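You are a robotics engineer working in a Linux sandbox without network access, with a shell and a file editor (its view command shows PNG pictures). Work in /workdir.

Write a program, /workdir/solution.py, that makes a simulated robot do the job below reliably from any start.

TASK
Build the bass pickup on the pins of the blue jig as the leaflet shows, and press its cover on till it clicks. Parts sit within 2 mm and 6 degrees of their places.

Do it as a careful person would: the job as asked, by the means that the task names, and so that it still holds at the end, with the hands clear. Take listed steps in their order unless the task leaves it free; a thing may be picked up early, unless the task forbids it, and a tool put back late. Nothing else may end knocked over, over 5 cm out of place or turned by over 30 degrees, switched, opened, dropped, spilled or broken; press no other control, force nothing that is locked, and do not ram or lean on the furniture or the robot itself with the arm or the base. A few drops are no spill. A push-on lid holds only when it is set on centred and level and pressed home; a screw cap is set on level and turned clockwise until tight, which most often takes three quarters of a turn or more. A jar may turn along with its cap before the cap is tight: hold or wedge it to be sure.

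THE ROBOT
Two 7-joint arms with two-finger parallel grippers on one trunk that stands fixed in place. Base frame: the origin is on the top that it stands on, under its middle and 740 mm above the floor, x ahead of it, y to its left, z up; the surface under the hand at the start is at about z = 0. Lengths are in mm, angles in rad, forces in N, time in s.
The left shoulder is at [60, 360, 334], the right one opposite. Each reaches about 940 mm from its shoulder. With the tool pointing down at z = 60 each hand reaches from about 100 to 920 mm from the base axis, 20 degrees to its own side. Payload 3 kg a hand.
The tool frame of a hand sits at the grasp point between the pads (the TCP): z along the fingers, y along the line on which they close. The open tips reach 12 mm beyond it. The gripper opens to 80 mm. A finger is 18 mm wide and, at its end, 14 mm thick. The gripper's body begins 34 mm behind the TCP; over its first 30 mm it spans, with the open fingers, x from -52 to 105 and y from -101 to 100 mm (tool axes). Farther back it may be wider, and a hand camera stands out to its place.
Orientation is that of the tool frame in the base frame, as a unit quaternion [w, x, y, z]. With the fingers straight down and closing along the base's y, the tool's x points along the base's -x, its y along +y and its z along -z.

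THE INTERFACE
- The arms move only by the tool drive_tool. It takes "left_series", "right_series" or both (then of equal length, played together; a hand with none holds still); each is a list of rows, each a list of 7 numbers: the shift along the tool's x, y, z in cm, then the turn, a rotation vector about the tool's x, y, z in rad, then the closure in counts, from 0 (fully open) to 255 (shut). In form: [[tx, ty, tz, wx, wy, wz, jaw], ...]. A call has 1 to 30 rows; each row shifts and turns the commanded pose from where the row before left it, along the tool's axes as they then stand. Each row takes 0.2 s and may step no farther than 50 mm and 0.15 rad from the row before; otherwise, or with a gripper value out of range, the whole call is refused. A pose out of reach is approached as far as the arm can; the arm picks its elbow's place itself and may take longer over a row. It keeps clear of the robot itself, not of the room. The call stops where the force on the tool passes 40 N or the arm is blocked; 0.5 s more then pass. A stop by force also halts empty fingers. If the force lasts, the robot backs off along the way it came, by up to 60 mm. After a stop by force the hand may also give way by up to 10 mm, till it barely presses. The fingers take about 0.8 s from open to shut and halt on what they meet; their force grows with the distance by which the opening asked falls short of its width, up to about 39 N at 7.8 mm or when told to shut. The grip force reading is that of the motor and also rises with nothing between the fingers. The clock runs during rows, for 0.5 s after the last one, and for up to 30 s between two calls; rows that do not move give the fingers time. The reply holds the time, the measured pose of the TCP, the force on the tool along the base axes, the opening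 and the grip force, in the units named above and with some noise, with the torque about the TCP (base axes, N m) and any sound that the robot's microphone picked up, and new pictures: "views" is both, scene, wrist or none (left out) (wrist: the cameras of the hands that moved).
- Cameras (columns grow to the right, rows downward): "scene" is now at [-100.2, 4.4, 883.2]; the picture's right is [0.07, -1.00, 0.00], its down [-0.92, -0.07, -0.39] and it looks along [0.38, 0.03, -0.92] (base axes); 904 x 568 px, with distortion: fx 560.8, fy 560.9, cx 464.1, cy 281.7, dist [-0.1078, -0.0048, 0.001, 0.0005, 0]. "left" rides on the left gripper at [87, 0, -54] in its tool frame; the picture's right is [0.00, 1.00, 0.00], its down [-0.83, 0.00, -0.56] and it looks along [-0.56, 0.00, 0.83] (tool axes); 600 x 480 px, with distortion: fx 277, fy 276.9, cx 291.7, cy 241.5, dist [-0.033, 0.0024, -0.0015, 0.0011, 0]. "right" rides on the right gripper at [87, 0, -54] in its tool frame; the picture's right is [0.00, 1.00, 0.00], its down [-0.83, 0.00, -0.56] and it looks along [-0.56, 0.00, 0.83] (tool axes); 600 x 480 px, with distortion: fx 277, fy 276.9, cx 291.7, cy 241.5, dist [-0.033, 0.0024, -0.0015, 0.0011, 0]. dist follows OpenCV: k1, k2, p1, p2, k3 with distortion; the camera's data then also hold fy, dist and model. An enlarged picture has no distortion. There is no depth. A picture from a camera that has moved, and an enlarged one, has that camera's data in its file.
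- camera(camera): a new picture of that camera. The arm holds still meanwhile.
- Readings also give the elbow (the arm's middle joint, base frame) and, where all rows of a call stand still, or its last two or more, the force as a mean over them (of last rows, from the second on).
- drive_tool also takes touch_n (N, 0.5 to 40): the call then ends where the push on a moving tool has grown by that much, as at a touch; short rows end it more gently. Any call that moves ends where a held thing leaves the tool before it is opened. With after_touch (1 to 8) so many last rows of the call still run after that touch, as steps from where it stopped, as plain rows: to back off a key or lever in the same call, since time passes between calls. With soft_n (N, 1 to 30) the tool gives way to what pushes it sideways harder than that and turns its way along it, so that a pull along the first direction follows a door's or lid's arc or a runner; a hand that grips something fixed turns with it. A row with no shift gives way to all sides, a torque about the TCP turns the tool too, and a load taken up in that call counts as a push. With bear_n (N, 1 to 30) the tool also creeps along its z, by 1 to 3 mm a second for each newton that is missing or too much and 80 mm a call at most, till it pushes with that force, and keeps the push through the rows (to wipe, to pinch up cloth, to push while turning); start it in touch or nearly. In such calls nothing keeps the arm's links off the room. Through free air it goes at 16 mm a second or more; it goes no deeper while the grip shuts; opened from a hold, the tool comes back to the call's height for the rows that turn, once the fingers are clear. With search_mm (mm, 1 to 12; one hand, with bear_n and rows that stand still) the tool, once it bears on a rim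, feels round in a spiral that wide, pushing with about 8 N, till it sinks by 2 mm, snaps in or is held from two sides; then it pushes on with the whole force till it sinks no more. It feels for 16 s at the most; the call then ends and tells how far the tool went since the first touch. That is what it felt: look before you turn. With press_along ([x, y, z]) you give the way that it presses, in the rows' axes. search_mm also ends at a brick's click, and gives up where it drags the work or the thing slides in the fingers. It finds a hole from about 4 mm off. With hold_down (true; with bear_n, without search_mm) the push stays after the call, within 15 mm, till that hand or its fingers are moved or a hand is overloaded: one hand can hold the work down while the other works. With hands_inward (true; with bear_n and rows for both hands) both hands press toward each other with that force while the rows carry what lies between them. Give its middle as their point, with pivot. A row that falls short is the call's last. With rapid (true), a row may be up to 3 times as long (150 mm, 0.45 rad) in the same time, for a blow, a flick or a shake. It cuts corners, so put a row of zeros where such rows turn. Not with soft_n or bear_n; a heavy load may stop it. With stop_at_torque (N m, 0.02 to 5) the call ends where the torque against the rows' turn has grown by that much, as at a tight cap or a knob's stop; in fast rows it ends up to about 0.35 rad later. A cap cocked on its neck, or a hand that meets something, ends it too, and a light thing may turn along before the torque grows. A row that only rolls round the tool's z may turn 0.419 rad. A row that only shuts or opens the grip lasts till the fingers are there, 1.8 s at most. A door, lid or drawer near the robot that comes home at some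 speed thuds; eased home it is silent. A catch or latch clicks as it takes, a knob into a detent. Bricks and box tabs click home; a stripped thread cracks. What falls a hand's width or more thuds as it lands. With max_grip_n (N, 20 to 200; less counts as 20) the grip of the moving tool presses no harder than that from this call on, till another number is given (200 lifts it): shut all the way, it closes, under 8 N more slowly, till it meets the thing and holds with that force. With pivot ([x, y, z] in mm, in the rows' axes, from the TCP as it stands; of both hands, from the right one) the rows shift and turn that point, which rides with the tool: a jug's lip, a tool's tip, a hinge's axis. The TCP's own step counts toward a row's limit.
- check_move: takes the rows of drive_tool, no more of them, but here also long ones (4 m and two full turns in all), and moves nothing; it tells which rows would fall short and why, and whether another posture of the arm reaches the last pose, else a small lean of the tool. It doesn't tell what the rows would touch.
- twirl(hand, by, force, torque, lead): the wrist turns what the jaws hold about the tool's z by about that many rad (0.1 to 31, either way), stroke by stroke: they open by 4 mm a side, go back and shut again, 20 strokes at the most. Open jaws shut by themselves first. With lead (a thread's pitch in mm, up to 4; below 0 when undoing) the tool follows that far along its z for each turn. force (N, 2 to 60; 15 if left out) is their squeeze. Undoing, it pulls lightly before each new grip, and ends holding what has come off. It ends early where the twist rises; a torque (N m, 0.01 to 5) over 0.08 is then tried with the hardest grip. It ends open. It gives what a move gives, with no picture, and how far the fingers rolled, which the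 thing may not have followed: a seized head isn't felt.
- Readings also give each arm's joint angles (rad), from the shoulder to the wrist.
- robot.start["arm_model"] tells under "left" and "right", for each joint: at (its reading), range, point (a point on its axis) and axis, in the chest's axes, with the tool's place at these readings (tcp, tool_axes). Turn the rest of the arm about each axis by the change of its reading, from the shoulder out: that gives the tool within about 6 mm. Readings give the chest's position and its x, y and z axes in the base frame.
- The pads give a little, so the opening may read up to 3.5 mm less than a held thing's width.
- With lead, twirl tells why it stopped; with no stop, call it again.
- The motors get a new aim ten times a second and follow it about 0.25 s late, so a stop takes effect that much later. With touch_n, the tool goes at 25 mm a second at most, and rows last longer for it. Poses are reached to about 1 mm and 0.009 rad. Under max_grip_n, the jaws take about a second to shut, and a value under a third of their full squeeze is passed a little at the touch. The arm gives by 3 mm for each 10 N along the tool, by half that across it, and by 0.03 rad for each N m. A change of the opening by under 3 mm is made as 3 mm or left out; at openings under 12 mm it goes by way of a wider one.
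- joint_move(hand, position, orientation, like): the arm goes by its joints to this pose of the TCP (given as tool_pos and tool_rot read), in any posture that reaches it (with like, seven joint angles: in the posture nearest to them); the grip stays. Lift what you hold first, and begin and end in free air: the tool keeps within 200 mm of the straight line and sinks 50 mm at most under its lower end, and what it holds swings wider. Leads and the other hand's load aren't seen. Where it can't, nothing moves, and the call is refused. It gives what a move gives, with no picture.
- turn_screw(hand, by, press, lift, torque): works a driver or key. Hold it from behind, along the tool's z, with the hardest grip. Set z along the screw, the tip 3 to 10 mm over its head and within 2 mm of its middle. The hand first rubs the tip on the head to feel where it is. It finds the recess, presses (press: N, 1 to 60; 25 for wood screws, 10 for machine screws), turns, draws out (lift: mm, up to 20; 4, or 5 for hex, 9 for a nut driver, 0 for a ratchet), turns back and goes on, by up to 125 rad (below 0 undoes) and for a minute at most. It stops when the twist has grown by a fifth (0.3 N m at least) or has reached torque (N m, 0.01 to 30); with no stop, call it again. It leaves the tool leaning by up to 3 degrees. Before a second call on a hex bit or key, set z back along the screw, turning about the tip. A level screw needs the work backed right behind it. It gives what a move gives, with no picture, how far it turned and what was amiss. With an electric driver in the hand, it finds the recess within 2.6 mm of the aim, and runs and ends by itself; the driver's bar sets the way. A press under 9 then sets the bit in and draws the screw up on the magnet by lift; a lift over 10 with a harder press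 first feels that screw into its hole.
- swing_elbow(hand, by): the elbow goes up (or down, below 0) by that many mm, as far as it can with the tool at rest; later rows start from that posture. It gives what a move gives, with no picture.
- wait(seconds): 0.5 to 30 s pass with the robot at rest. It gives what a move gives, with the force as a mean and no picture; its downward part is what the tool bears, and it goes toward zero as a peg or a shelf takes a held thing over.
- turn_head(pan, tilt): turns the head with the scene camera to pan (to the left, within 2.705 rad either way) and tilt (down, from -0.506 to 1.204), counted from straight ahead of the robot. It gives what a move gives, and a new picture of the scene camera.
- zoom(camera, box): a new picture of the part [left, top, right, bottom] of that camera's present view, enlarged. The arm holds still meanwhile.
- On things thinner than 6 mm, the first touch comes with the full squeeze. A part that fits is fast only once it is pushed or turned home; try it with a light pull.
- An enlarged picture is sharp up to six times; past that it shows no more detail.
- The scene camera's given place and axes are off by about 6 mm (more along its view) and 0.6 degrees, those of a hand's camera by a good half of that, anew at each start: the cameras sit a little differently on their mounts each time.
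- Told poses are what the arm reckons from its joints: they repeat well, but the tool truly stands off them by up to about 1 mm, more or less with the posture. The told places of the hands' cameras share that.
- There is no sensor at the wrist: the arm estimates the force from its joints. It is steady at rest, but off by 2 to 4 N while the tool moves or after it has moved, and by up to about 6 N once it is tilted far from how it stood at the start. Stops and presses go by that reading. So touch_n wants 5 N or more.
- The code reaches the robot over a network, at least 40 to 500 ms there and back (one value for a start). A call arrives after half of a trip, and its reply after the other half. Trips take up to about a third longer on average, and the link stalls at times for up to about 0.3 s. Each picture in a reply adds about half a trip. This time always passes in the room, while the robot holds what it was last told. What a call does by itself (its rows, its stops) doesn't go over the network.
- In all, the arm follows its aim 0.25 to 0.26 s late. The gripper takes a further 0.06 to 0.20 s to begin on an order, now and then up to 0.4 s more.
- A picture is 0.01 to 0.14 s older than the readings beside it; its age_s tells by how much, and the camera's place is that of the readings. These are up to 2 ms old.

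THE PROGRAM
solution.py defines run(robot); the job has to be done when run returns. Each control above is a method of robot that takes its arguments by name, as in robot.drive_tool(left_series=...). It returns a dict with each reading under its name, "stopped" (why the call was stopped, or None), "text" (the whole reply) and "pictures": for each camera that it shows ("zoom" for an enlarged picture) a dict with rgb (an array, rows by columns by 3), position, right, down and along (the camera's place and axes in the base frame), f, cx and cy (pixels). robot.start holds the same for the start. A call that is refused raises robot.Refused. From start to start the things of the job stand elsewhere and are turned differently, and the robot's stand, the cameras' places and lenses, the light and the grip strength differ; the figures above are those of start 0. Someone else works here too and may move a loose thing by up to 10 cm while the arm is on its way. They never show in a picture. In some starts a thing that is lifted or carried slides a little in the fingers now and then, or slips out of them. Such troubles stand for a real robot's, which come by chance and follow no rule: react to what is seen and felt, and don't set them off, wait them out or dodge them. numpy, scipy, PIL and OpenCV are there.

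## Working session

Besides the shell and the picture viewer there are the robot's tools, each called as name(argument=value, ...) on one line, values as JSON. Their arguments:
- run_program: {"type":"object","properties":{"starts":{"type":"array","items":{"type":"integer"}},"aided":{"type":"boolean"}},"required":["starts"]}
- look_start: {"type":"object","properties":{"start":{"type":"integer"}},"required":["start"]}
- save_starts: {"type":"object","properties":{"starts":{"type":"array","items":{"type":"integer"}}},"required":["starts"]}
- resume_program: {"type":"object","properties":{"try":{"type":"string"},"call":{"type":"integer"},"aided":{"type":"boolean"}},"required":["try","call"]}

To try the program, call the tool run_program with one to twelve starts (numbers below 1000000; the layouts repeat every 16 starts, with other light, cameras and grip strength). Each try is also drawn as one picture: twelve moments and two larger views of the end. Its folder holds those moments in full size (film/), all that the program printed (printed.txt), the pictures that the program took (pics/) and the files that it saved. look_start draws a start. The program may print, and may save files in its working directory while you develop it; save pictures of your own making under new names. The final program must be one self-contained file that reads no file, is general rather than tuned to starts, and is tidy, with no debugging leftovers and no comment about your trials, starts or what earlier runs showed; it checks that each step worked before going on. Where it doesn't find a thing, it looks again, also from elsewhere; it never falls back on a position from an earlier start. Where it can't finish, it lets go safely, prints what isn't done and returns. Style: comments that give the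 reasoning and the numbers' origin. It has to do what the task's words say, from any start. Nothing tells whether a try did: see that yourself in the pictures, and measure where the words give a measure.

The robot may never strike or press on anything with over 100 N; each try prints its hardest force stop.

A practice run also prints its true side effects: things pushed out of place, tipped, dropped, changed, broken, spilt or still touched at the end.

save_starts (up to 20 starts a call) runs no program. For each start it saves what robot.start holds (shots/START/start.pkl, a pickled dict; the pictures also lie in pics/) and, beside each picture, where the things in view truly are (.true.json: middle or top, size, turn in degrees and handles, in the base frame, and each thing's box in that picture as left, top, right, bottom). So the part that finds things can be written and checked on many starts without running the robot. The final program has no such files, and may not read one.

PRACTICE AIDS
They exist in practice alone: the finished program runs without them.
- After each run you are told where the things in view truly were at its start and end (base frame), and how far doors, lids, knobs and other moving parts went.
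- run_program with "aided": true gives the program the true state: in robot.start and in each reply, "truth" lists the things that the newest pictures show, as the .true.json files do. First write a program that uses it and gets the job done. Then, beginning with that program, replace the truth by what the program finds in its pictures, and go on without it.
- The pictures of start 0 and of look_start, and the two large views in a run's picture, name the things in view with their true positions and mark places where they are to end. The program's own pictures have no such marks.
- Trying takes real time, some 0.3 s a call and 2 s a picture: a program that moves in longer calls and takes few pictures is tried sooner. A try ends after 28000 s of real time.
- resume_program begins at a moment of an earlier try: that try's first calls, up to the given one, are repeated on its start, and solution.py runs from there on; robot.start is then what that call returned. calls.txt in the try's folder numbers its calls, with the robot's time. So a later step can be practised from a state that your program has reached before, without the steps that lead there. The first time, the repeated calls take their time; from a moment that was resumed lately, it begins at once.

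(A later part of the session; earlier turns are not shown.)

```bash
cd /workdir && ls . dev dev/parts runs && cat dev/parts/10_base.py dev/parts/40_arm.py
```

```text
.:
dev
pics
runs
shots
solution.py
start0

dev:
g1.pkl
g1.py
g2.pkl
g2.py
g3.py
g4.py
geo.py
k0.py
k1.py
k2.py
mont.py
parts
probe_lib.py
showlog.py
t1.py
t2.py
t3.py
t4.py
t5.py

dev/parts:
10_base.py
40_arm.py

runs:
002_start0
003_start0
004_start0
005_start0
006_start0
007_start0
008_start0
009_start0
import itertools

import cv2
import numpy as np
from scipy.spatial.transform import Rotation

# ---------------------------------------------------------------- poses
# A pose is a 4 x 4 matrix in the base frame, lengths in mm.
DEG = np.pi / 180
SIDES = (-1, 1)


def pose(xyz=(0, 0, 0), turn=(0, 0, 0)):
    """The pose with this place and this rotation vector."""
    out = np.eye(4)
    out[:3, :3] = Rotation.from_rotvec(turn).as_matrix()
    out[:3, 3] = xyz
    return out


def flat(x, y, yaw=0.0, z=0.0):
    """The pose of a thing that stands level."""
    return pose((x, y, z), (0, 0, yaw))


def inverse(a):
    out = np.eye(4)
    out[:3, :3] = a[:3, :3].T
    out[:3, 3] = -a[:3, :3].T @ a[:3, 3]
    return out


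def apply(a, points):
    return np.asarray(points, float) @ a[:3, :3].T + a[:3, 3]


def between(a, b):
    """Shift and rotation vector from pose a to pose b, in a's axes."""
    step = inverse(a) @ b
    return np.r_[step[:3, 3], Rotation.from_matrix(step[:3, :3]).as_rotvec()]


def moved(a, step):
    """The reverse of between()."""
    return a @ pose(step[:3], step[3:])


def shifted(a, x=0.0, y=0.0, z=0.0):
    """Pose a, shifted along the base's axes."""
    return pose((x, y, z)) @ a


def blend(a, b, share):
    return moved(a, between(a, b) * share)


def yaw_of(a):
    return np.arctan2(a[1, 0], a[0, 0])


def tilt_of(a):
    return np.arccos(np.clip(a[2, 2], -1, 1))


def apart(a, b):
    """Distance of two poses in plan."""
    return np.hypot(*(a[:2, 3] - b[:2, 3]))


def unit(v):
    return v / np.maximum(np.linalg.norm(v, axis=-1, keepdims=True), 1e-9)


def wrap(angle, period=2 * np.pi):
    return (angle + period / 2) % period - period / 2


def spin(axis, angles):
    """A stack of rotation matrices about y (axis 1) or z (axis 2)."""
    i, j = (axis + 1) % 3, (axis + 2) % 3
    out = np.zeros(np.shape(angles) + (3, 3))
    out[..., axis, axis] = 1
    out[..., i, i] = out[..., j, j] = np.cos(angles)
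    out[..., j, i] = np.sin(angles)
    out[..., i, j] = -np.sin(angles)
    return out


def hand_pose(xyz, yaw, lean=0.0):
    """The tool pointing down. At yaw 0 its camera is on the robot's side; a lean above 0
    lifts the camera, one below 0 lowers it."""
    return pose(xyz, (0, 0, yaw)) @ pose(turn=(0, np.pi + lean, 0))


# ---------------------------------------------------------------- the arms' geometry
# Link lengths are those of robot.start["arm_model"] with every joint at zero; the left arm is
# the mirror image of the right one.
UPPER_ARM, FOREARM, WRIST = np.array([82.5, 0, 316]), np.array([-82.5, 0, 384]), np.array([-88., 0, 207])
SHOULDERS = {"left": np.array([60., 360, 334]), "right": np.array([60., -360, 334])}


def beads(*runs):
    """Spheres [x, y, z, radius], strung along runs of (from, to, radius, count)."""
    return np.array([[*p, radius] for a, b, radius, count in runs for p in np.linspace(a, b, count)])


# The links as spheres, each in the axes that follow joint 1, 2 ... 7, sized from pictures of the
# arm. The last set is the gripper about the TCP; its two small beads stand for the corners that
# reach x = -52 and, at the camera, x = 105, both 44 mm behind the TCP.
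LINKS = [beads(((0, -72, 0), (0, 0, -110), 57, 3)),
         beads(((0, 72, 0), (0, 0, 130), 57, 3), ((0, 0, 0), (0, 0, 0), 57, 1)),
         beads(((0, 0, 200), (82, 55, 316), 57, 3)),
         beads(((0, -55, 0), (-82, 0, 110), 57, 3), ((0, 0, 0), (0, 0, 0), 57, 1)),
         beads(((0, 0, -225), (0, 0, -185), 56, 2), ((0, 45, -140), (0, 82, 0), 47, 4)),
         beads(((0, 0, 0), (-45, 0, 0), 52, 2), ((-88, 0, -40), (-88, 0, 65), 46, 3)),
         beads(((0, -76, -62), (0, 76, -62), 28, 7), ((0, -72, -94), (0, 72, -94), 32, 6),
               ((-39, 0, -57), (-39, 0, -57), 16, 1), ((86, 0, -62), (86, 0, -62), 24, 1),
               ((55, 0, -80), (55, 0, -125), 28, 2))]
# What never moves: the head's mast with its foot, and the arms' bases.
MAST = beads(((0, 0, 15), (0, 0, 40), 56, 2), ((42, 0, 85), (-30, 0, 85), 38, 3),
             ((0, 0, 130), (-60, 0, 900), 30, 22))
BASES = np.vstack([beads(((x, y, 10), (x, y, 60), 72, 2), ((x, y, 110), (x, y, 230), 58, 4),
                         ((x - 40, y - 50, 15), (x - 40, y + 50, 15), 48, 2),
                         ((x - 50, y, 60), (x - 90, y, 50), 72, 2)) for x, y, _ in SHOULDERS.values()])


def gaps(a, b):
    """Least gap between the spheres of each set in a (sets, n, 4) and those of b."""
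    b = np.broadcast_to(b, (len(a),) + b.shape[-2:])
    square = ((a[..., :3] ** 2).sum(-1)[:, :, None] + (b[..., :3] ** 2).sum(-1)[:, None]
              - 2 * a[..., :3] @ b[..., :3].transpose(0, 2, 1))
    return (np.sqrt(np.maximum(square, 0)) - a[..., 3, None] - b[:, None, :, 3]).min((1, 2))


class Kinematics:
    """Where one arm's links are for given joint angles, and the reverse."""

    def __init__(self, side, start):
        self.shoulder = SHOULDERS[side]
        mirror = -1 if side == "left" else 1
        self.signs = np.array([mirror, 1] * 3 + [mirror])
        self.limits = np.array(start["arm_model"][side]["range"]).T
        self.links = [link * (1, mirror, 1, 1) for link in LINKS]

    def frames(self, joints):
        """Origin and axes after each joint, for a stack of postures."""
        angles = np.atleast_2d(joints) * self.signs
        axes = list(itertools.accumulate((spin(2 - i % 2, angles[:, i]) for i in range(7)), np.matmul))
        shoulder = np.tile(self.shoulder, (len(angles), 1))
        elbow = shoulder + axes[2] @ UPPER_ARM
        wrist = elbow + axes[3] @ FOREARM
        return [shoulder] * 3 + [elbow, wrist, wrist, wrist + axes[5] @ WRIST], axes

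    def tool(self, joints):
        origins, axes = self.frames(joints)
        out = pose(origins[6][0])
        out[:3, :3] = axes[6][0]
        return out

    def spheres(self, joints):
        """For each link, its spheres in the base frame: (postures, n, 4)."""
        out = []
        for origin, axes, link in zip(*self.frames(joints), self.links):
            centres = origin[:, None] + link[:, :3] @ axes.transpose(0, 2, 1)
            out.append(np.dstack([centres, np.tile(link[:, 3], (len(origin), 1))]))
        return out

    def postures(self, tool, rolls=None):
        """All postures that reach a pose. Once the last joint is chosen, the rest follows in
        closed form, two ways at the wrist and two at the shoulder."""
        if rolls is None:
            outward = tool[:3, :3].T @ (tool[:3, 3] - self.shoulder - WRIST[2] * tool[:3, 2])
            normal = np.cross(outward, tool[2, :3])       # the roll that keeps the elbow upright
            rolls = np.arctan2(normal[0], normal[1]) + np.arange(0, 360, 5) * DEG
        else:
            rolls = rolls * self.signs[6]
        sixth = tool[:3, :3] @ spin(2, -rolls)
        back = self.shoulder - (tool[:3, 3] - sixth @ WRIST)
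        a, b = np.linalg.norm(UPPER_ARM), np.linalg.norm(FOREARM)
        bend = ((back ** 2).sum(1) - a * a - b * b) / (2 * a * b)
        straight = np.arctan2(UPPER_ARM[0], UPPER_ARM[2]) - np.arctan2(FOREARM[0], FOREARM[2])
        q4 = straight + np.arccos(np.clip(bend, -1, 1))
        u = -(spin(1, -q4) @ UPPER_ARM + FOREARM)
        v = np.einsum("nji,nj->ni", sixth, back)
        sine = -v[:, 1] / u[:, 0]
        good = (abs(bend) < 1) & (abs(sine) < 1)
        rolls, sixth, q4, u, v, sine = (x[good] for x in (rolls, sixth, q4, u, v, sine))
        found = []
        for q5 in (np.arcsin(sine), np.pi - np.arcsin(sine)):
            q6 = np.arctan2(u[:, 0] * np.cos(q5), u[:, 2]) - np.arctan2(v[:, 0], v[:, 2])
            third = sixth @ spin(1, -q6) @ spin(2, -q5) @ spin(1, -q4)
            for s in SIDES:
                found.append(np.c_[np.arctan2(s * third[:, 1, 2], s * third[:, 0, 2]),
                                   s * np.arccos(np.clip(third[:, 2, 2], -1, 1)),
                                   np.arctan2(s * third[:, 2, 1], -s * third[:, 2, 0]), q4, q5, q6, rolls])
        middle = self.limits.mean(0)
        joints = middle + wrap(np.vstack(found) * self.signs - middle)
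        return joints[self.slack(joints) > 0.03]

    def slack(self, joints):
        """How far the nearest joint is from its end."""
        return np.minimum(joints - self.limits[0], self.limits[1] - joints).min(-1)

    def clearance(self, joints, other):
        """Least gap to the robot itself; other holds the spheres of the other arm."""
        links = self.spheres(joints)
        outer = np.hstack(links[4:])
        return np.minimum.reduce([gaps(np.hstack(links[2:]), np.vstack([MAST, BASES, other])),
                                  gaps(outer, np.hstack(links[:2])),
                                  gaps(links[6], np.hstack(links[2:4] + [links[4][:, :4]]))])
```

```bash
cd /workdir && cat dev/geo.py dev/probe_lib.py dev/mont.py dev/showlog.py
```

```text
"""offline: bundle adjustment of part dimensions"""
import numpy as np, cv2, pickle
from scipy.spatial.transform import Rotation as Rot
from scipy.ndimage import gaussian_filter1d
np.set_printoptions(precision=2,suppress=True,linewidth=200)
def rv(w): return Rot.from_rotvec(w).as_matrix()
def Rz(a): return rv([0,0,a])
class M:
    def __init__(s): s.rows=[]; s.boxes=[]
    # row: p(3) t(3) n1(3) n2(3) r kind
    def line(s,a,b,n,n1=(0,0,0),n2=(0,0,0),r=0,m=0.08):
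        a,b=np.array(a,float),np.array(b,float); t=(b-a)/np.linalg.norm(b-a)
        for u in np.linspace(m,1-m,n) if n>1 else [.5]:
            s.rows.append([*(a+u*(b-a)-r*(np.array(n1)+np.array(n2))),*t,*n1,*n2,r])
    def arc(s,c,R,n,a0=0,a1=2*np.pi):
        for a in a0+(a1-a0)*(np.arange(n)+.5)/n:
            s.rows.append([c[0]+R*np.cos(a),c[1]+R*np.sin(a),c[2],-np.sin(a),np.cos(a),0,0,0,0,0,0,0,0])
    def box(s,lo,hi): s.boxes.append([np.minimum(lo,hi),np.maximum(lo,hi)])
    def block(s,L,W,z0,z1,r,nl,nw,nz=0,bottom=True,rb=None):
        s.box([-L/2,-W/2,z0],[L/2,W/2,z1])
        for z,nz_,rr in ((z1,1,r),(z0,-1,r if rb is None else rb))[:2 if bottom else 1]:
            for a in(-1,1):
                s.line([-L/2,a*W/2,z],[L/2,a*W/2,z],nl,(0,a,0),(0,0,nz_),rr)
                s.line([a*L/2,-W/2,z],[a*L/2,W/2,z],nw,(a,0,0),(0,0,nz_),rr,m=.18)
        if nz:
            for a in(-1,1):
                for b in(-1,1): s.line([a*L/2,b*W/2,z0],[a*L/2,b*W/2,z1],nz,(a,0,0),(0,b,0),r,m=.25)
    def done(s):
        s.A=np.array(s.rows); s.B=np.array(s.boxes).reshape(-1,2,3); return s
def edgepts(m,eye):
    A=m.A; p,t,n1,n2,r=A[:,:3],A[:,3:6],A[:,6:9],A[:,9:12],A[:,12:]
    d=eye-p; f1=(n1*d).sum(1)[:,None]; f2=(n2*d).sum(1)[:,None]
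    sil=(f1*f2<0)
    n=np.where(sil,n1*abs(f2)+n2*abs(f1),n1+n2); n/=np.maximum(np.linalg.norm(n,axis=1,keepdims=True),1e-9)
    return p+r*n,t,((f1>0)|(f2>0)|(r==0)&(f1==0)&(f2==0))[:,0],sil[:,0]
def hidden(P,eye,B,shr=0.25):
    if not len(B): return np.zeros(len(P),bool)
    d=(eye-P)[:,None]; d=np.where(abs(d)<1e-9,1e-9,d)
    a=(B[None,:,0]+shr-P[:,None])/d; b=(B[None,:,1]-shr-P[:,None])/d
    t0=np.minimum(a,b).max(2); t1=np.maximum(a,b).min(2)
    return ((t1>np.maximum(t0,0))&(t0>0.008)&(t0<1)).any(1)
def proj(v,Pc): return Pc[:,:2]/Pc[:,2:]*v['f']+[v['cx'],v['cy']]
def prep(pic):
    if 'im' not in pic: pic['im']=cv2.GaussianBlur(np.sqrt(pic['rgb'].astype(np.float32)+8)*12,(0,0),0.8)
    return pic['im']
def profiles(im,uv,n,rng,half=3):
    s=np.arange(-rng-1,rng+1.01,0.5); t=np.c_[-n[:,1],n[:,0]]
    acc=0
    for k in np.linspace(-half,half,5):
        X=uv[:,None]+n[:,None]*s[None,:,None]+t[:,None]*k
        acc=acc+cv2.remap(im,X[...,0].astype(np.float32),X[...,1].astype(np.float32),cv2.INTER_LINEAR,borderMode=cv2.BORDER_REPLICATE)
    acc/=5
    g=np.linalg.norm(acc[:,4:]-acc[:,:-4],axis=2)/2
    return s[2:-2],g
def peaks(s,g,sig):
    pk=np.zeros_like(g); pk[:,1:-1]=(g[:,1:-1]>=g[:,:-2])&(g[:,1:-1]>g[:,2:])
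    sc=pk*g/(g+8)*np.exp(-.5*(s/sig)**2)
    i=np.clip(sc.argmax(1),1,len(s)-2); k=np.arange(len(g))
    a,b,c=g[k,i-1],g[k,i],g[k,i+1]
    d=s[i]+.25*(a-c)/np.minimum(a-2*b+c,-1e-6)
    return d,np.where(sc[k,i]>0.02,np.clip((b-1.5)/5,0,1),0)
CAMR=np.array([[0,1,0],[-.8271,0,-.5621],[-.5621,0,.8271]]).T
CAMP=np.array([87,0,-54.])
def campose(pic,ex,dv=np.zeros(6)):
    C=np.array([pic['right'],pic['down'],pic['along']]).T
    T=C@CAMR.T
    return rv(dv[3:]/100)@T@rv(ex[3:]/100)@CAMR, pic['position']+T@ex[:3]+dv[:3]
# ---- parametric parts
def base(q):
    m=M(); g=q
    m.box([-g['fl'],-g['fw'],0],[g['fl'],g['fw'],g['ft']])
    for a in(-1,1):
        m.box([a*g['xi'],-g['yo'],0],[a*g['xo'],g['yo'],g['H']])
        m.box([a*g['fl'],-g['ew'],0],[a*(g['el']-1),g['ew'],g['ft']])
        m.box([-g['xi'],a*g['yi'],0],[g['xi'],a*g['yo'],g['lip']])
        m.box([-g['xi'],a*g['s0'],0],[g['xi'],a*g['s1'],g['sh']])
        m.arc([a*g['hx'],0,g['ft']],g['hr'],14)
        for z,k in((g['ft'],1),(0,-1)):
            m.line([a*g['el'],-5,z],[a*g['el'],5,z],4,(a,0,0),(0,0,k),.3)
            m.line([-45,a*g['fw'],z],[45,a*g['fw'],z],16,(0,a,0),(0,0,k),.3)
        for y,k in((g['s0'],-1),(g['s1'],1)): m.line([-44,a*y,g['sh']],[44,a*y,g['sh']],16,(0,a*k,0),(0,0,1),.2)
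        for y,k in((g['yi'],-1),(g['yo'],1)): m.line([-34,a*y,g['lip']],[34,a*y,g['lip']],10,(0,a*k,0),(0,0,1),.3)
        for x,k in((g['xi'],-1),(g['xo'],1)): m.line([a*x,-24,g['H']],[a*x,24,g['H']],10,(a*k,0,0),(0,0,1),.3)
        for b in(-1,1):
            m.box([a*g['px'],b*g['yi'],0],[a*g['xi'],b*g['yo'],g['H']])
            m.line([a*g['xi'],b*8,g['sh']],[a*g['xi'],b*16,g['sh']],4)
            for z,k in((g['ft'],1),(0,-1)):
                m.line([a*50,b*g['ew'],z],[a*60,b*g['ew'],z],4,(0,b,0),(0,0,k),.3)
                m.line([a*g['fl'],b*11,z],[a*g['fl'],b*25,z],4,(a,0,0),(0,0,k),.3)
            for y,k in((g['yi'],-1),(g['yo'],1)):
                m.line([a*g['px'],b*y,g['H']],[a*g['xi'],b*y,g['H']],4,(0,b*k,0),(0,0,1),.3,m=.2)
                m.line([a*g['px'],b*y,g['lip']],[a*g['px'],b*y,g['H']],3,(0,b*k,0),(-a,0,0),.3,m=.25)
    return m.done()
BASE=dict(fl=48.5,fw=28.5,ft=1.5,xi=44.8,xo=46.1,yi=24.8,yo=26.1,H=14.5,ew=9,el=64.5,lip=4.5,s0=7.3,s1=16.7,sh=4.5,hx=57,hr=2.5,px=35)
def coil(g):
    m=M()
    m.block(2*g['l'],2*g['w'],g['H']-g['t'],g['H'],.2,14,0); m.block(2*g['l'],2*g['w'],0,g['t'],.2,14,0)
    m.box([-42,-11,0],[42,11,g['H']])
    for a in(-1,1):
        for z,k in((g['H'],1),(g['H']-g['t'],-1),(0,-1)): m.line([a*g['l'],-6,z],[a*g['l'],6,z],5,(a,0,0),(0,0,k),.2)
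    for i in(-1.5,-.5,.5,1.5): m.arc([i*g['p'],0,g['H']],g['hr'],14)
    return m.done()
COIL=dict(l=44,w=12,H=13,t=1.2,p=19,hr=5.2)
def cover(g):
    m=M(); m.block(2*g['l'],2*g['w'],0,g['H'],g['r'],14,8,rb=.2)
    for i in(-1.5,-.5,.5,1.5):
        for j in(-1,1): m.arc([i*g['p'],j*g['py'],g['H']],g['hr'],12)
    return m.done()
COVER=dict(l=48.5,w=28.5,H=24,r=.5,p=19,py=12,hr=5.6)
def bar(g):
    m=M(); m.block(2*g['l'],2*g['w'],0,g['H'],.4,16,4,2); return m.done()
def jig(g):
    m=M(); m.block(2*g['l'],2*g['w'],0,g['H'],g['r'],20,14,3)
    for a in(-1,1):
        m.box([a*g['l'],-g['tw'],0],[a*g['tl'],g['tw'],g['th']])
        m.line([a*g['tl'],-g['tw'],g['th']],[a*g['tl'],g['tw'],g['th']],6,(a,0,0),(0,0,1),.4)
        for b in(-1,1): m.line([a*g['l'],b*g['tw'],g['th']],[a*g['tl'],b*g['tw'],g['th']],6,(0,b,0),(0,0,1),.4,m=.15)
        m.arc([a*g['px'],0,g['ph']],g['pr0'],8)
        m.arc([a*g['px'],0,g['ph']-g['pc']],g['pr'],12)
    return m.done()
JIG=dict(l=70,w=40,H=20,r=1.5,tw=11,tl=92,th=3,px=57,ph=30,pr0=1.1,pr=2.1,pc=1)
def pole(g):
    m=M(); m.arc([0,0,g['H']],g['r0'],20); m.arc([0,0,g['H']-g['c']],g['r'],20); return m.done()
def blockm(g):
    m=M(); m.block(2*g['l'],2*g['w'],0,g['H'],g['r'],14,8)
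    for i in(-1.5,-.5,.5,1.5):
        for j in(-1,1): m.arc([i*g['p'],j*g['py'],g['H']],g['hr'],12)
    return m.done()
def fingerboxes(w):
    return np.array([[[-9,s*w/2 if s>0 else -w/2-15,-8],[9,w/2+15 if s>0 else -w/2,12]] for s in(-1,1)]+[[[-11,s*w/2+3 if s>0 else -w/2-27,-36],[11,w/2+27 if s>0 else -w/2-3,-6]] for s in(-1,1)],float)
def observe(m,R,p,C,c,pic):
    eye=R.T@(c-p); P,t,ok,sil=edgepts(m,eye)
    Pc=(P@R.T+p-c)@C; uv=proj(pic,Pc); u2=proj(pic,((P+.1*t)@R.T+p-c)@C)-uv
    n=np.c_[-u2[:,1],u2[:,0]]/np.linalg.norm(u2,axis=1,keepdims=True)
    return uv,n,P,eye,ok,Pc
def bundle(L,objs,ex,iters=(1.5,1,.7,.5,.35,.25,.2,.2),viewsig=(.15,.1),fixex=False):
    """objs: list of dict(fn,g,pose[x,y,z,yaw deg],views,free)"""
    names=[]; x=[]; sig=[]
    def add(k,v,s): names.append(k); x.append(v); sig.append(s)
    for h in ex:
        for i in range(6): add(('ex',h,i),ex[h][i],1e-4 if fixex else (4 if i<3 else .6))
    vk={}
    for oi,o in enumerate(objs):
        for i in range(4): add(('pose',oi,i),o['pose'][i],[10,10,o.get('zs',.7),10][i])
        for k,v in o['g'].items(): add(('g',oi,k),v,1e-4 if k in o.get('fix',()) else 1.5)
        for vi in o['views']:
            key=L[vi]['state']['time']
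            if key not in vk:
                vk[key]=1
                for i in range(6): add(('dv',key,i),0,viewsig[i//3])
    x=np.array(x,float); x0=x.copy(); sig=np.array(sig); ix={k:i for i,k in enumerate(names)}
    def unpack(x,oi,vi,m=None):
        o=objs[oi]; l=L[vi]
        m=m or o['fn']({k:x[ix['g',oi,k]] for k in o['g']})
        q=[x[ix['pose',oi,i]] for i in range(4)]
        C,c=campose(l['pic'],np.array([x[ix['ex',l['cam'],i]] for i in range(6)]),np.array([x[ix['dv',l['state']['time'],i]] for i in range(6)]))
        return m,Rz(np.radians(q[3])),np.array(q[:3]),C,c,l['pic']
    for it,rng in enumerate(iters):
        H=np.diag(1/sig**2); b=(x0-x)/sig**2; allr=[]
        for oi,o in enumerate(objs):
            m0=unpack(x,oi,o['views'][0])[0]; mk={}
            for k in o['g']:
                x2=x.copy(); x2[ix['g',oi,k]]+=.01; mk[ix['g',oi,k]]=unpack(x2,oi,o['views'][0])[0]
            for vi in o['views']:
                a=unpack(x,oi,vi,m0); uv,n,P,eye,ok,Pc=observe(*a); pic=a[5]
                ok=ok&~hidden(P,eye,m0.B)&(uv>4).all(1)&(uv<np.array(pic['rgb'].shape[1::-1])-5).all(1)
                ok&=~hidden(Pc@CAMR.T+CAMP,CAMP,fingerboxes(80),-1)
                if ok.sum()<5: continue
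                ppm=pic['f']/np.median(Pc[:,2])
                s,g=profiles(prep(pic),uv,n,int(rng*ppm*2.5)+2,half=min(3,ppm*.4))
                d,w=peaks(s,g,rng*ppm+.5); w=w*ok
                d=d/ppm
                w=w/(1+(d/(rng*.5))**2)/.15**2
                cols=[ix['ex',L[vi]['cam'],i] for i in range(6)]+[ix['pose',oi,i] for i in range(4)]+[ix['dv',L[vi]['state']['time'],i] for i in range(6)]+list(mk)
                J=[]
                for cI in cols:
                    x2=x.copy(); x2[cI]+=.01
                    J.append(((observe(*unpack(x2,oi,vi,mk.get(cI,m0)))[0]-uv)*n).sum(1)/.01/ppm)
                J=np.array(J).T
                H[np.ix_(cols,cols)]+=J.T@(J*w[:,None]); b[cols]+=J.T@(w*d); allr+=list(d[w>0])
                L[vi]['ov']=(uv[ok],(uv+n*d[:,None]*ppm)[w>0])
        x=x+np.linalg.solve(H,b)
        print(it,rng,len(allr),'med|r|',round(np.median(np.abs(allr)),3))
    for h in ex: ex[h]=np.array([x[ix['ex',h,i]] for i in range(6)]); print(h,ex[h])
    for oi,o in enumerate(objs):
        o['pose']=[x[ix['pose',oi,i]] for i in range(4)]; o['g']={k:x[ix['g',oi,k]] for k in o['g']}
        print(o['fn'].__name__,np.array(o['pose']),{k:round(float(v),2) for k,v in o['g'].items()})
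    print('view offsets rms',np.sqrt(np.mean([[x[ix['dv',k,i]]**2 for i in range(6)] for k in vk],0)))
def overlay(l):
    im=l['pic']['rgb'][:,:,::-1].copy()
    if 'ov' in l:
        for u in l['ov'][0]: cv2.circle(im,tuple(int(round(v*16)) for v in u),20,(0,0,255),-1,cv2.LINE_AA,4)
    return im
import numpy as np, pickle, time
from scipy.spatial.transform import Rotation as Rot
np.set_printoptions(precision=2,suppress=True,linewidth=200)
def q2R(q): return Rot.from_quat([q[1],q[2],q[3],q[0]]).as_matrix()
def R2q(R):
    q=Rot.from_matrix(R).as_quat(); return [float(q[3]),float(q[0]),float(q[1]),float(q[2])]
def Rz(a): return Rot.from_rotvec([0,0,a]).as_matrix()
def Ry(a): return Rot.from_rotvec([0,a,0]).as_matrix()
def Rx(a): return Rot.from_rotvec([a,0,0]).as_matrix()
DOWN=np.diag([-1.,1,-1])
def down(yaw,tilt=0): return Rz(np.radians(yaw))@DOWN@Ry(np.radians(tilt))
class P:
    def __init__(s,robot):
        s.r=robot; s.last=robot.start; s.jaw={'left':0,'right':0}; s.log=[]
        s.cmd={h:s.pose(h) for h in s.jaw}
    def pose(s,h): return q2R(s.last[h+'_tool_rot']),np.array(s.last[h+'_tool_pos'],float)
    def rows(s,h,R,p,step=40,turn=0.13,n=None,frm=None):
        R0,p0=frm or s.cmd[h]
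        w=Rot.from_matrix(R0.T@R).as_rotvec()
        n=n or max(1,int(np.ceil(max(np.linalg.norm(p-p0)/step,np.linalg.norm(w)/turn))))
        out=[]
        for i in range(n):
            Ri=R0@Rot.from_rotvec(w*i/n).as_matrix()
            out.append([float(v) for v in (*(Ri.T@(p-p0)/n/10),*(w/n))]+[s.jaw[h]])
        return out
    def go(s,h,R,p,still=0,step=40,quiet=False,**kw):
        p=np.array(p,float)
        rows=s.rows(h,R,p,step)+[[0,0,0,0,0,0,s.jaw[h]]]*still
        for i in range(0,len(rows),30):
            s.last=s.r.drive_tool(**{h+'_series':rows[i:i+30]},**kw)
            if s.last['stopped']: break
        Rm,pm=s.pose(h)
        s.cmd[h]=(R,p) if not s.last['stopped'] else (Rm,pm)
        if not quiet: print(h,'go',p,'err',pm-p,np.degrees(Rot.from_matrix(Rm@R.T).as_rotvec()),'F',s.last[h+'_force'],'w',s.last[h+'_gripper_width'],s.last[h+'_finger_force'],s.last['stopped'])
        return s.last
    def grip(s,h,c,n=1,**kw):
        s.jaw[h]=c
        s.last=s.r.drive_tool(**{h+'_series':[[0,0,0,0,0,0,c]]*n},**kw)
        print(h,'grip',c,s.last[h+'_gripper_width'],s.last[h+'_finger_force'],s.last[h+'_force'],s.last['stopped'])
        return s.last
    def shot(s,cam,box=None,tag=''):
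        r=s.r.zoom(camera=cam,box=[float(b) for b in box]) if box is not None else s.r.camera(camera=cam)
        pic=r['pictures']['zoom' if box is not None else cam]
        s.log.append(dict(cam=cam,tag=tag,pic=pic,state={k:v for k,v in s.last.items() if k not in('pictures',)},rep={k:v for k,v in r.items() if k!='pictures'}))
        return pic
    def boxat(s,h,pts,pad=8):
        R,p=s.pose(h)
        c=p+R@np.array([87,0,-54.]); C=R@np.array([[0,1,0],[-.827,0,-.562],[-.562,0,.827]]).T
        q=(np.array(pts,float)-c)@C; uv=q[:,:2]/q[:,2:]*277+[295,240]
        lo,hi=uv.min(0)-pad,uv.max(0)+pad
        lo=np.clip(lo,0,[540,430]); hi=np.clip(hi,[60,50],[600,480]); return [lo[0],lo[1],hi[0],hi[1]]
    def save(s): pickle.dump(s.log,open('log.pkl','wb'))
def corners(c,yaw,L,W,H,z0=0):
    return [np.array([c[0],c[1],0])+Rz(np.radians(yaw))@[a*L/2,b*W/2,z] for a in(-1,1) for b in(-1,1) for z in(z0,H)]
def viewpose(target,yaw,elev,dist,off=0):
    """tool (upright) so that the camera sees target at that elevation and distance"""
    R=down(yaw); e=np.radians(elev)
    cam=np.array(target,float)+dist*(R[:,0]*np.cos(e)+np.array([0,0,np.sin(e)]))+R[:,1]*off
    return R,cam-R@np.array([87,0,-54.])
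import sys,cv2,numpy as np
def mont(files,out,cols=2,scale=1.0):
    ims=[cv2.imread(f) if isinstance(f,str) else f for f in files]
    H=max(i.shape[0] for i in ims); W=max(i.shape[1] for i in ims)
    ims=[cv2.copyMakeBorder(i,0,H-i.shape[0],0,W-i.shape[1],0) for i in ims]
    while len(ims)%cols: ims.append(np.zeros_like(ims[0]))
    m=np.vstack([np.hstack(ims[i:i+cols]) for i in range(0,len(ims),cols)])
    if scale!=1: m=cv2.resize(m,None,fx=scale,fy=scale,interpolation=cv2.INTER_AREA)
    cv2.imwrite(out,m)
if __name__=='__main__': mont(sys.argv[4:],sys.argv[1],int(sys.argv[2]),float(sys.argv[3]))
import sys,pickle,cv2
sys.path.insert(0,'/workdir/dev')
from mont import mont
L=pickle.load(open(sys.argv[1],'rb'))
ims=[]
for i in sys.argv[4:]:
    im=L[int(i)]['pic']['rgb'][:,:,::-1].copy(); cv2.putText(im,i,(5,20),0,0.7,(0,0,255),2); ims.append(im)
mont(ims,'/workdir/pics/a.png',int(sys.argv[2]),float(sys.argv[3]))
```

View /workdir/start0/pics/000_scene.png

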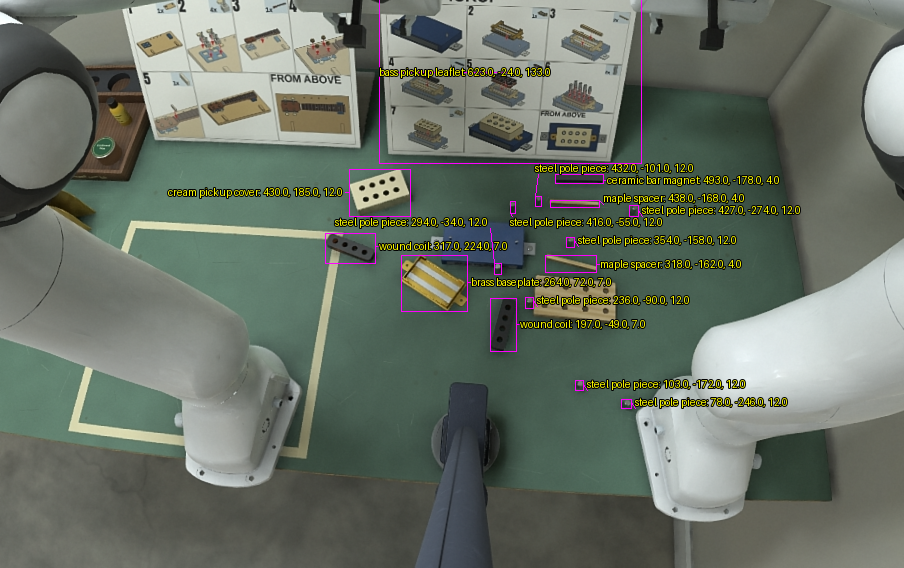

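```bash
cd /workdir && ls pics runs/002_start0 runs/003_start0 runs/003_start0/pics runs/005_start0 runs/005_start0/pics | head -150; cat shots/3/pics/000_scene.true.json | head -60
```

```text
pics:
a.png
b.png
l0.png
m0.png
m1.png
m2.png
m3.png

runs/002_start0:
calls.txt
film
film.png
pics
printed.txt
solution.py

runs/003_start0:
calls.txt
film
film.png
pics
printed.txt
solution.py

runs/003_start0/pics:
000_left.json
000_left.png
000_right.json
000_right.png
000_scene.json
000_scene.png
002_scene.json
002_scene.png
003_zoom.json
003_zoom.png
004_zoom.json
004_zoom.png
005_zoom.json
005_zoom.png
006_zoom.json
006_zoom.png
007_zoom.json
007_zoom.png
008_zoom.json
008_zoom.png
009_zoom.json
009_zoom.png

runs/005_start0:
calls.txt
film
film.png
pics
printed.txt
solution.py

runs/005_start0/pics:
000_left.json
000_left.png
000_right.json
000_right.png
000_scene.json
000_scene.png
005_zoom.json
005_zoom.png
006_zoom.json
006_zoom.png
007_zoom.json
007_zoom.png
009_zoom.json
009_zoom.png
010_zoom.json
010_zoom.png
011_zoom.json
011_zoom.png
014_zoom.json
014_zoom.png
015_zoom.json
015_zoom.png
016_zoom.json
016_zoom.png
018_zoom.json
018_zoom.png
019_zoom.json
019_zoom.png
020_zoom.json
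020_zoom.png
023_zoom.json
023_zoom.png
024_zoom.json
024_zoom.png
{"time_s": 0.0, "things": [{"name": "brass baseplate", "centre": [170.0, 111.0, 7.0], "size": [129.0, 57.0, 14.0], "yaw": -179.0, "tilt": 0, "foot_top_z": [0.0, 15.0], "box": [379, 310, 418, 383]}, {"name": "ceramic bar magnet", "centre": [395.0, -127.0, 4.0], "size": [88.0, 13.0, 8.0], "yaw": -154.0, "tilt": 0, "foot_top_z": [0.0, 8.0], "box": [525, 212, 553, 255]}, {"name": "maple spacer", "centre": [282.0, -224.0, 4.0], "size": [88.0, 7.0, 8.0], "yaw": -125.0, "tilt": 0, "foot_top_z": [0.0, 8.0], "box": [573, 276, 617, 308]}, {"name": "wound coil", "centre": [286.0, 117.0, 7.0], "size": [88.0, 24.0, 13.0], "yaw": -94.0, "tilt": 0, "foot_top_z": [0.0, 13.0], "box": [375, 271, 427, 291]}, {"name": "maple spacer", "centre": [379.0, -278.0, 4.0], "size": [88.0, 7.0, 8.0], "yaw": -100.0, "tilt": 0, "foot_top_z": [0.0, 8.0], "box": [596, 237, 644, 252]}, {"name": "wound coil", "centre": [345.0, 11.0, 7.0], "size": [88.0, 24.0, 13.0], "yaw": -81.0, "tilt": 0, "foot_top_z": [0.0, 13.0], "box": [438, 245, 487, 263]}, {"name": "steel pole piece", "centre": [126.0, -32.0, 12.0], "size": [10.0, 10.0, 24.0], "yaw": -95.0, "tilt": 0, "foot_top_z": [0.0, 24.0], "box": [480, 368, 487, 377]}, {"name": "steel pole piece", "centre": [330.0, -293.0, 12.0], "size": [10.0, 10.0, 24.0], "yaw": -167.0, "tilt": 0, "foot_top_z": [0.0, 24.0], "box": [627, 262, 636, 272]}, {"name": "steel pole piece", "centre": [449.0, -270.0, 12.0], "size": [10.0, 10.0, 24.0], "yaw": -132.0, "tilt": 0, "foot_top_z": [0.0, 24.0], "box": [610, 205, 618, 215]}, {"name": "steel pole piece", "centre": [373.0, -219.0, 5.0], "size": [10.0, 10.0, 24.0], "yaw": -101.0, "tilt": 90, "foot_top_z": [-1.0, 10.0], "box": [585, 239, 592, 253]}, {"name": "steel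 pole piece", "centre": [236.0, -95.0, 12.0], "size": [10.0, 10.0, 24.0], "yaw": 93.0, "tilt": 0, "foot_top_z": [0.0, 24.0], "box": [519, 307, 526, 317]}, {"name": "steel pole piece", "centre": [388.0, -25.0, 12.0], "size": [10.0, 10.0, 24.0], "yaw": 135.0, "tilt": 0, "foot_top_z": [0.0, 24.0], "box": [481, 227, 487, 238]}, {"name": "steel pole piece", "centre": [212.0, 29.0, 12.0], "size": [10.0, 10.0, 24.0], "yaw": -126.0, "tilt": 0, "foot_top_z": [0.0, 24.0], "box": [446, 317, 452, 327]}, {"name": "steel pole piece", "centre": [209.0, -61.0, 12.0], "size": [10.0, 10.0, 24.0], "yaw": -123.0, "tilt": 0, "foot_top_z": [0.0, 24.0], "box": [498, 322, 505, 331]}, {"name": "cream pickup cover", "centre": [394.0, 170.0, 12.0], "size": [97.0, 57.0, 24.0], "yaw": 98.0, "tilt": 0, "foot_top_z": [0.0, 24.0], "box": [350, 206, 405, 244]}, {"name": "ukulele neck leaflet", "centre": [577.0, 398.0, 133.0], "size": [420.0, 193.0, 265.0], "yaw": -90.0, "tilt": 0, "foot_top_z": [0.0, 265.0], "box": [117, 13, 387, 192]}]}
```

```bash
cd /workdir && python3 dev/mont.py pics/a.png 2 0.8 runs/003_start0/pics/002_scene.png runs/003_start0/pics/003_zoom.png runs/003_start0/pics/004_zoom.png runs/003_start0/pics/005_zoom.png runs/003_start0/pics/006_zoom.png runs/003_start0/pics/007_zoom.png; python3 dev/mont.py pics/b.png 4 0.5 $(for i in 0 1 2 3 4 5 6 7 8 9 10 11 12 13 14 15; do ls shots/$i/pics/*scene.png; done)
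```

```text
(no output)
```

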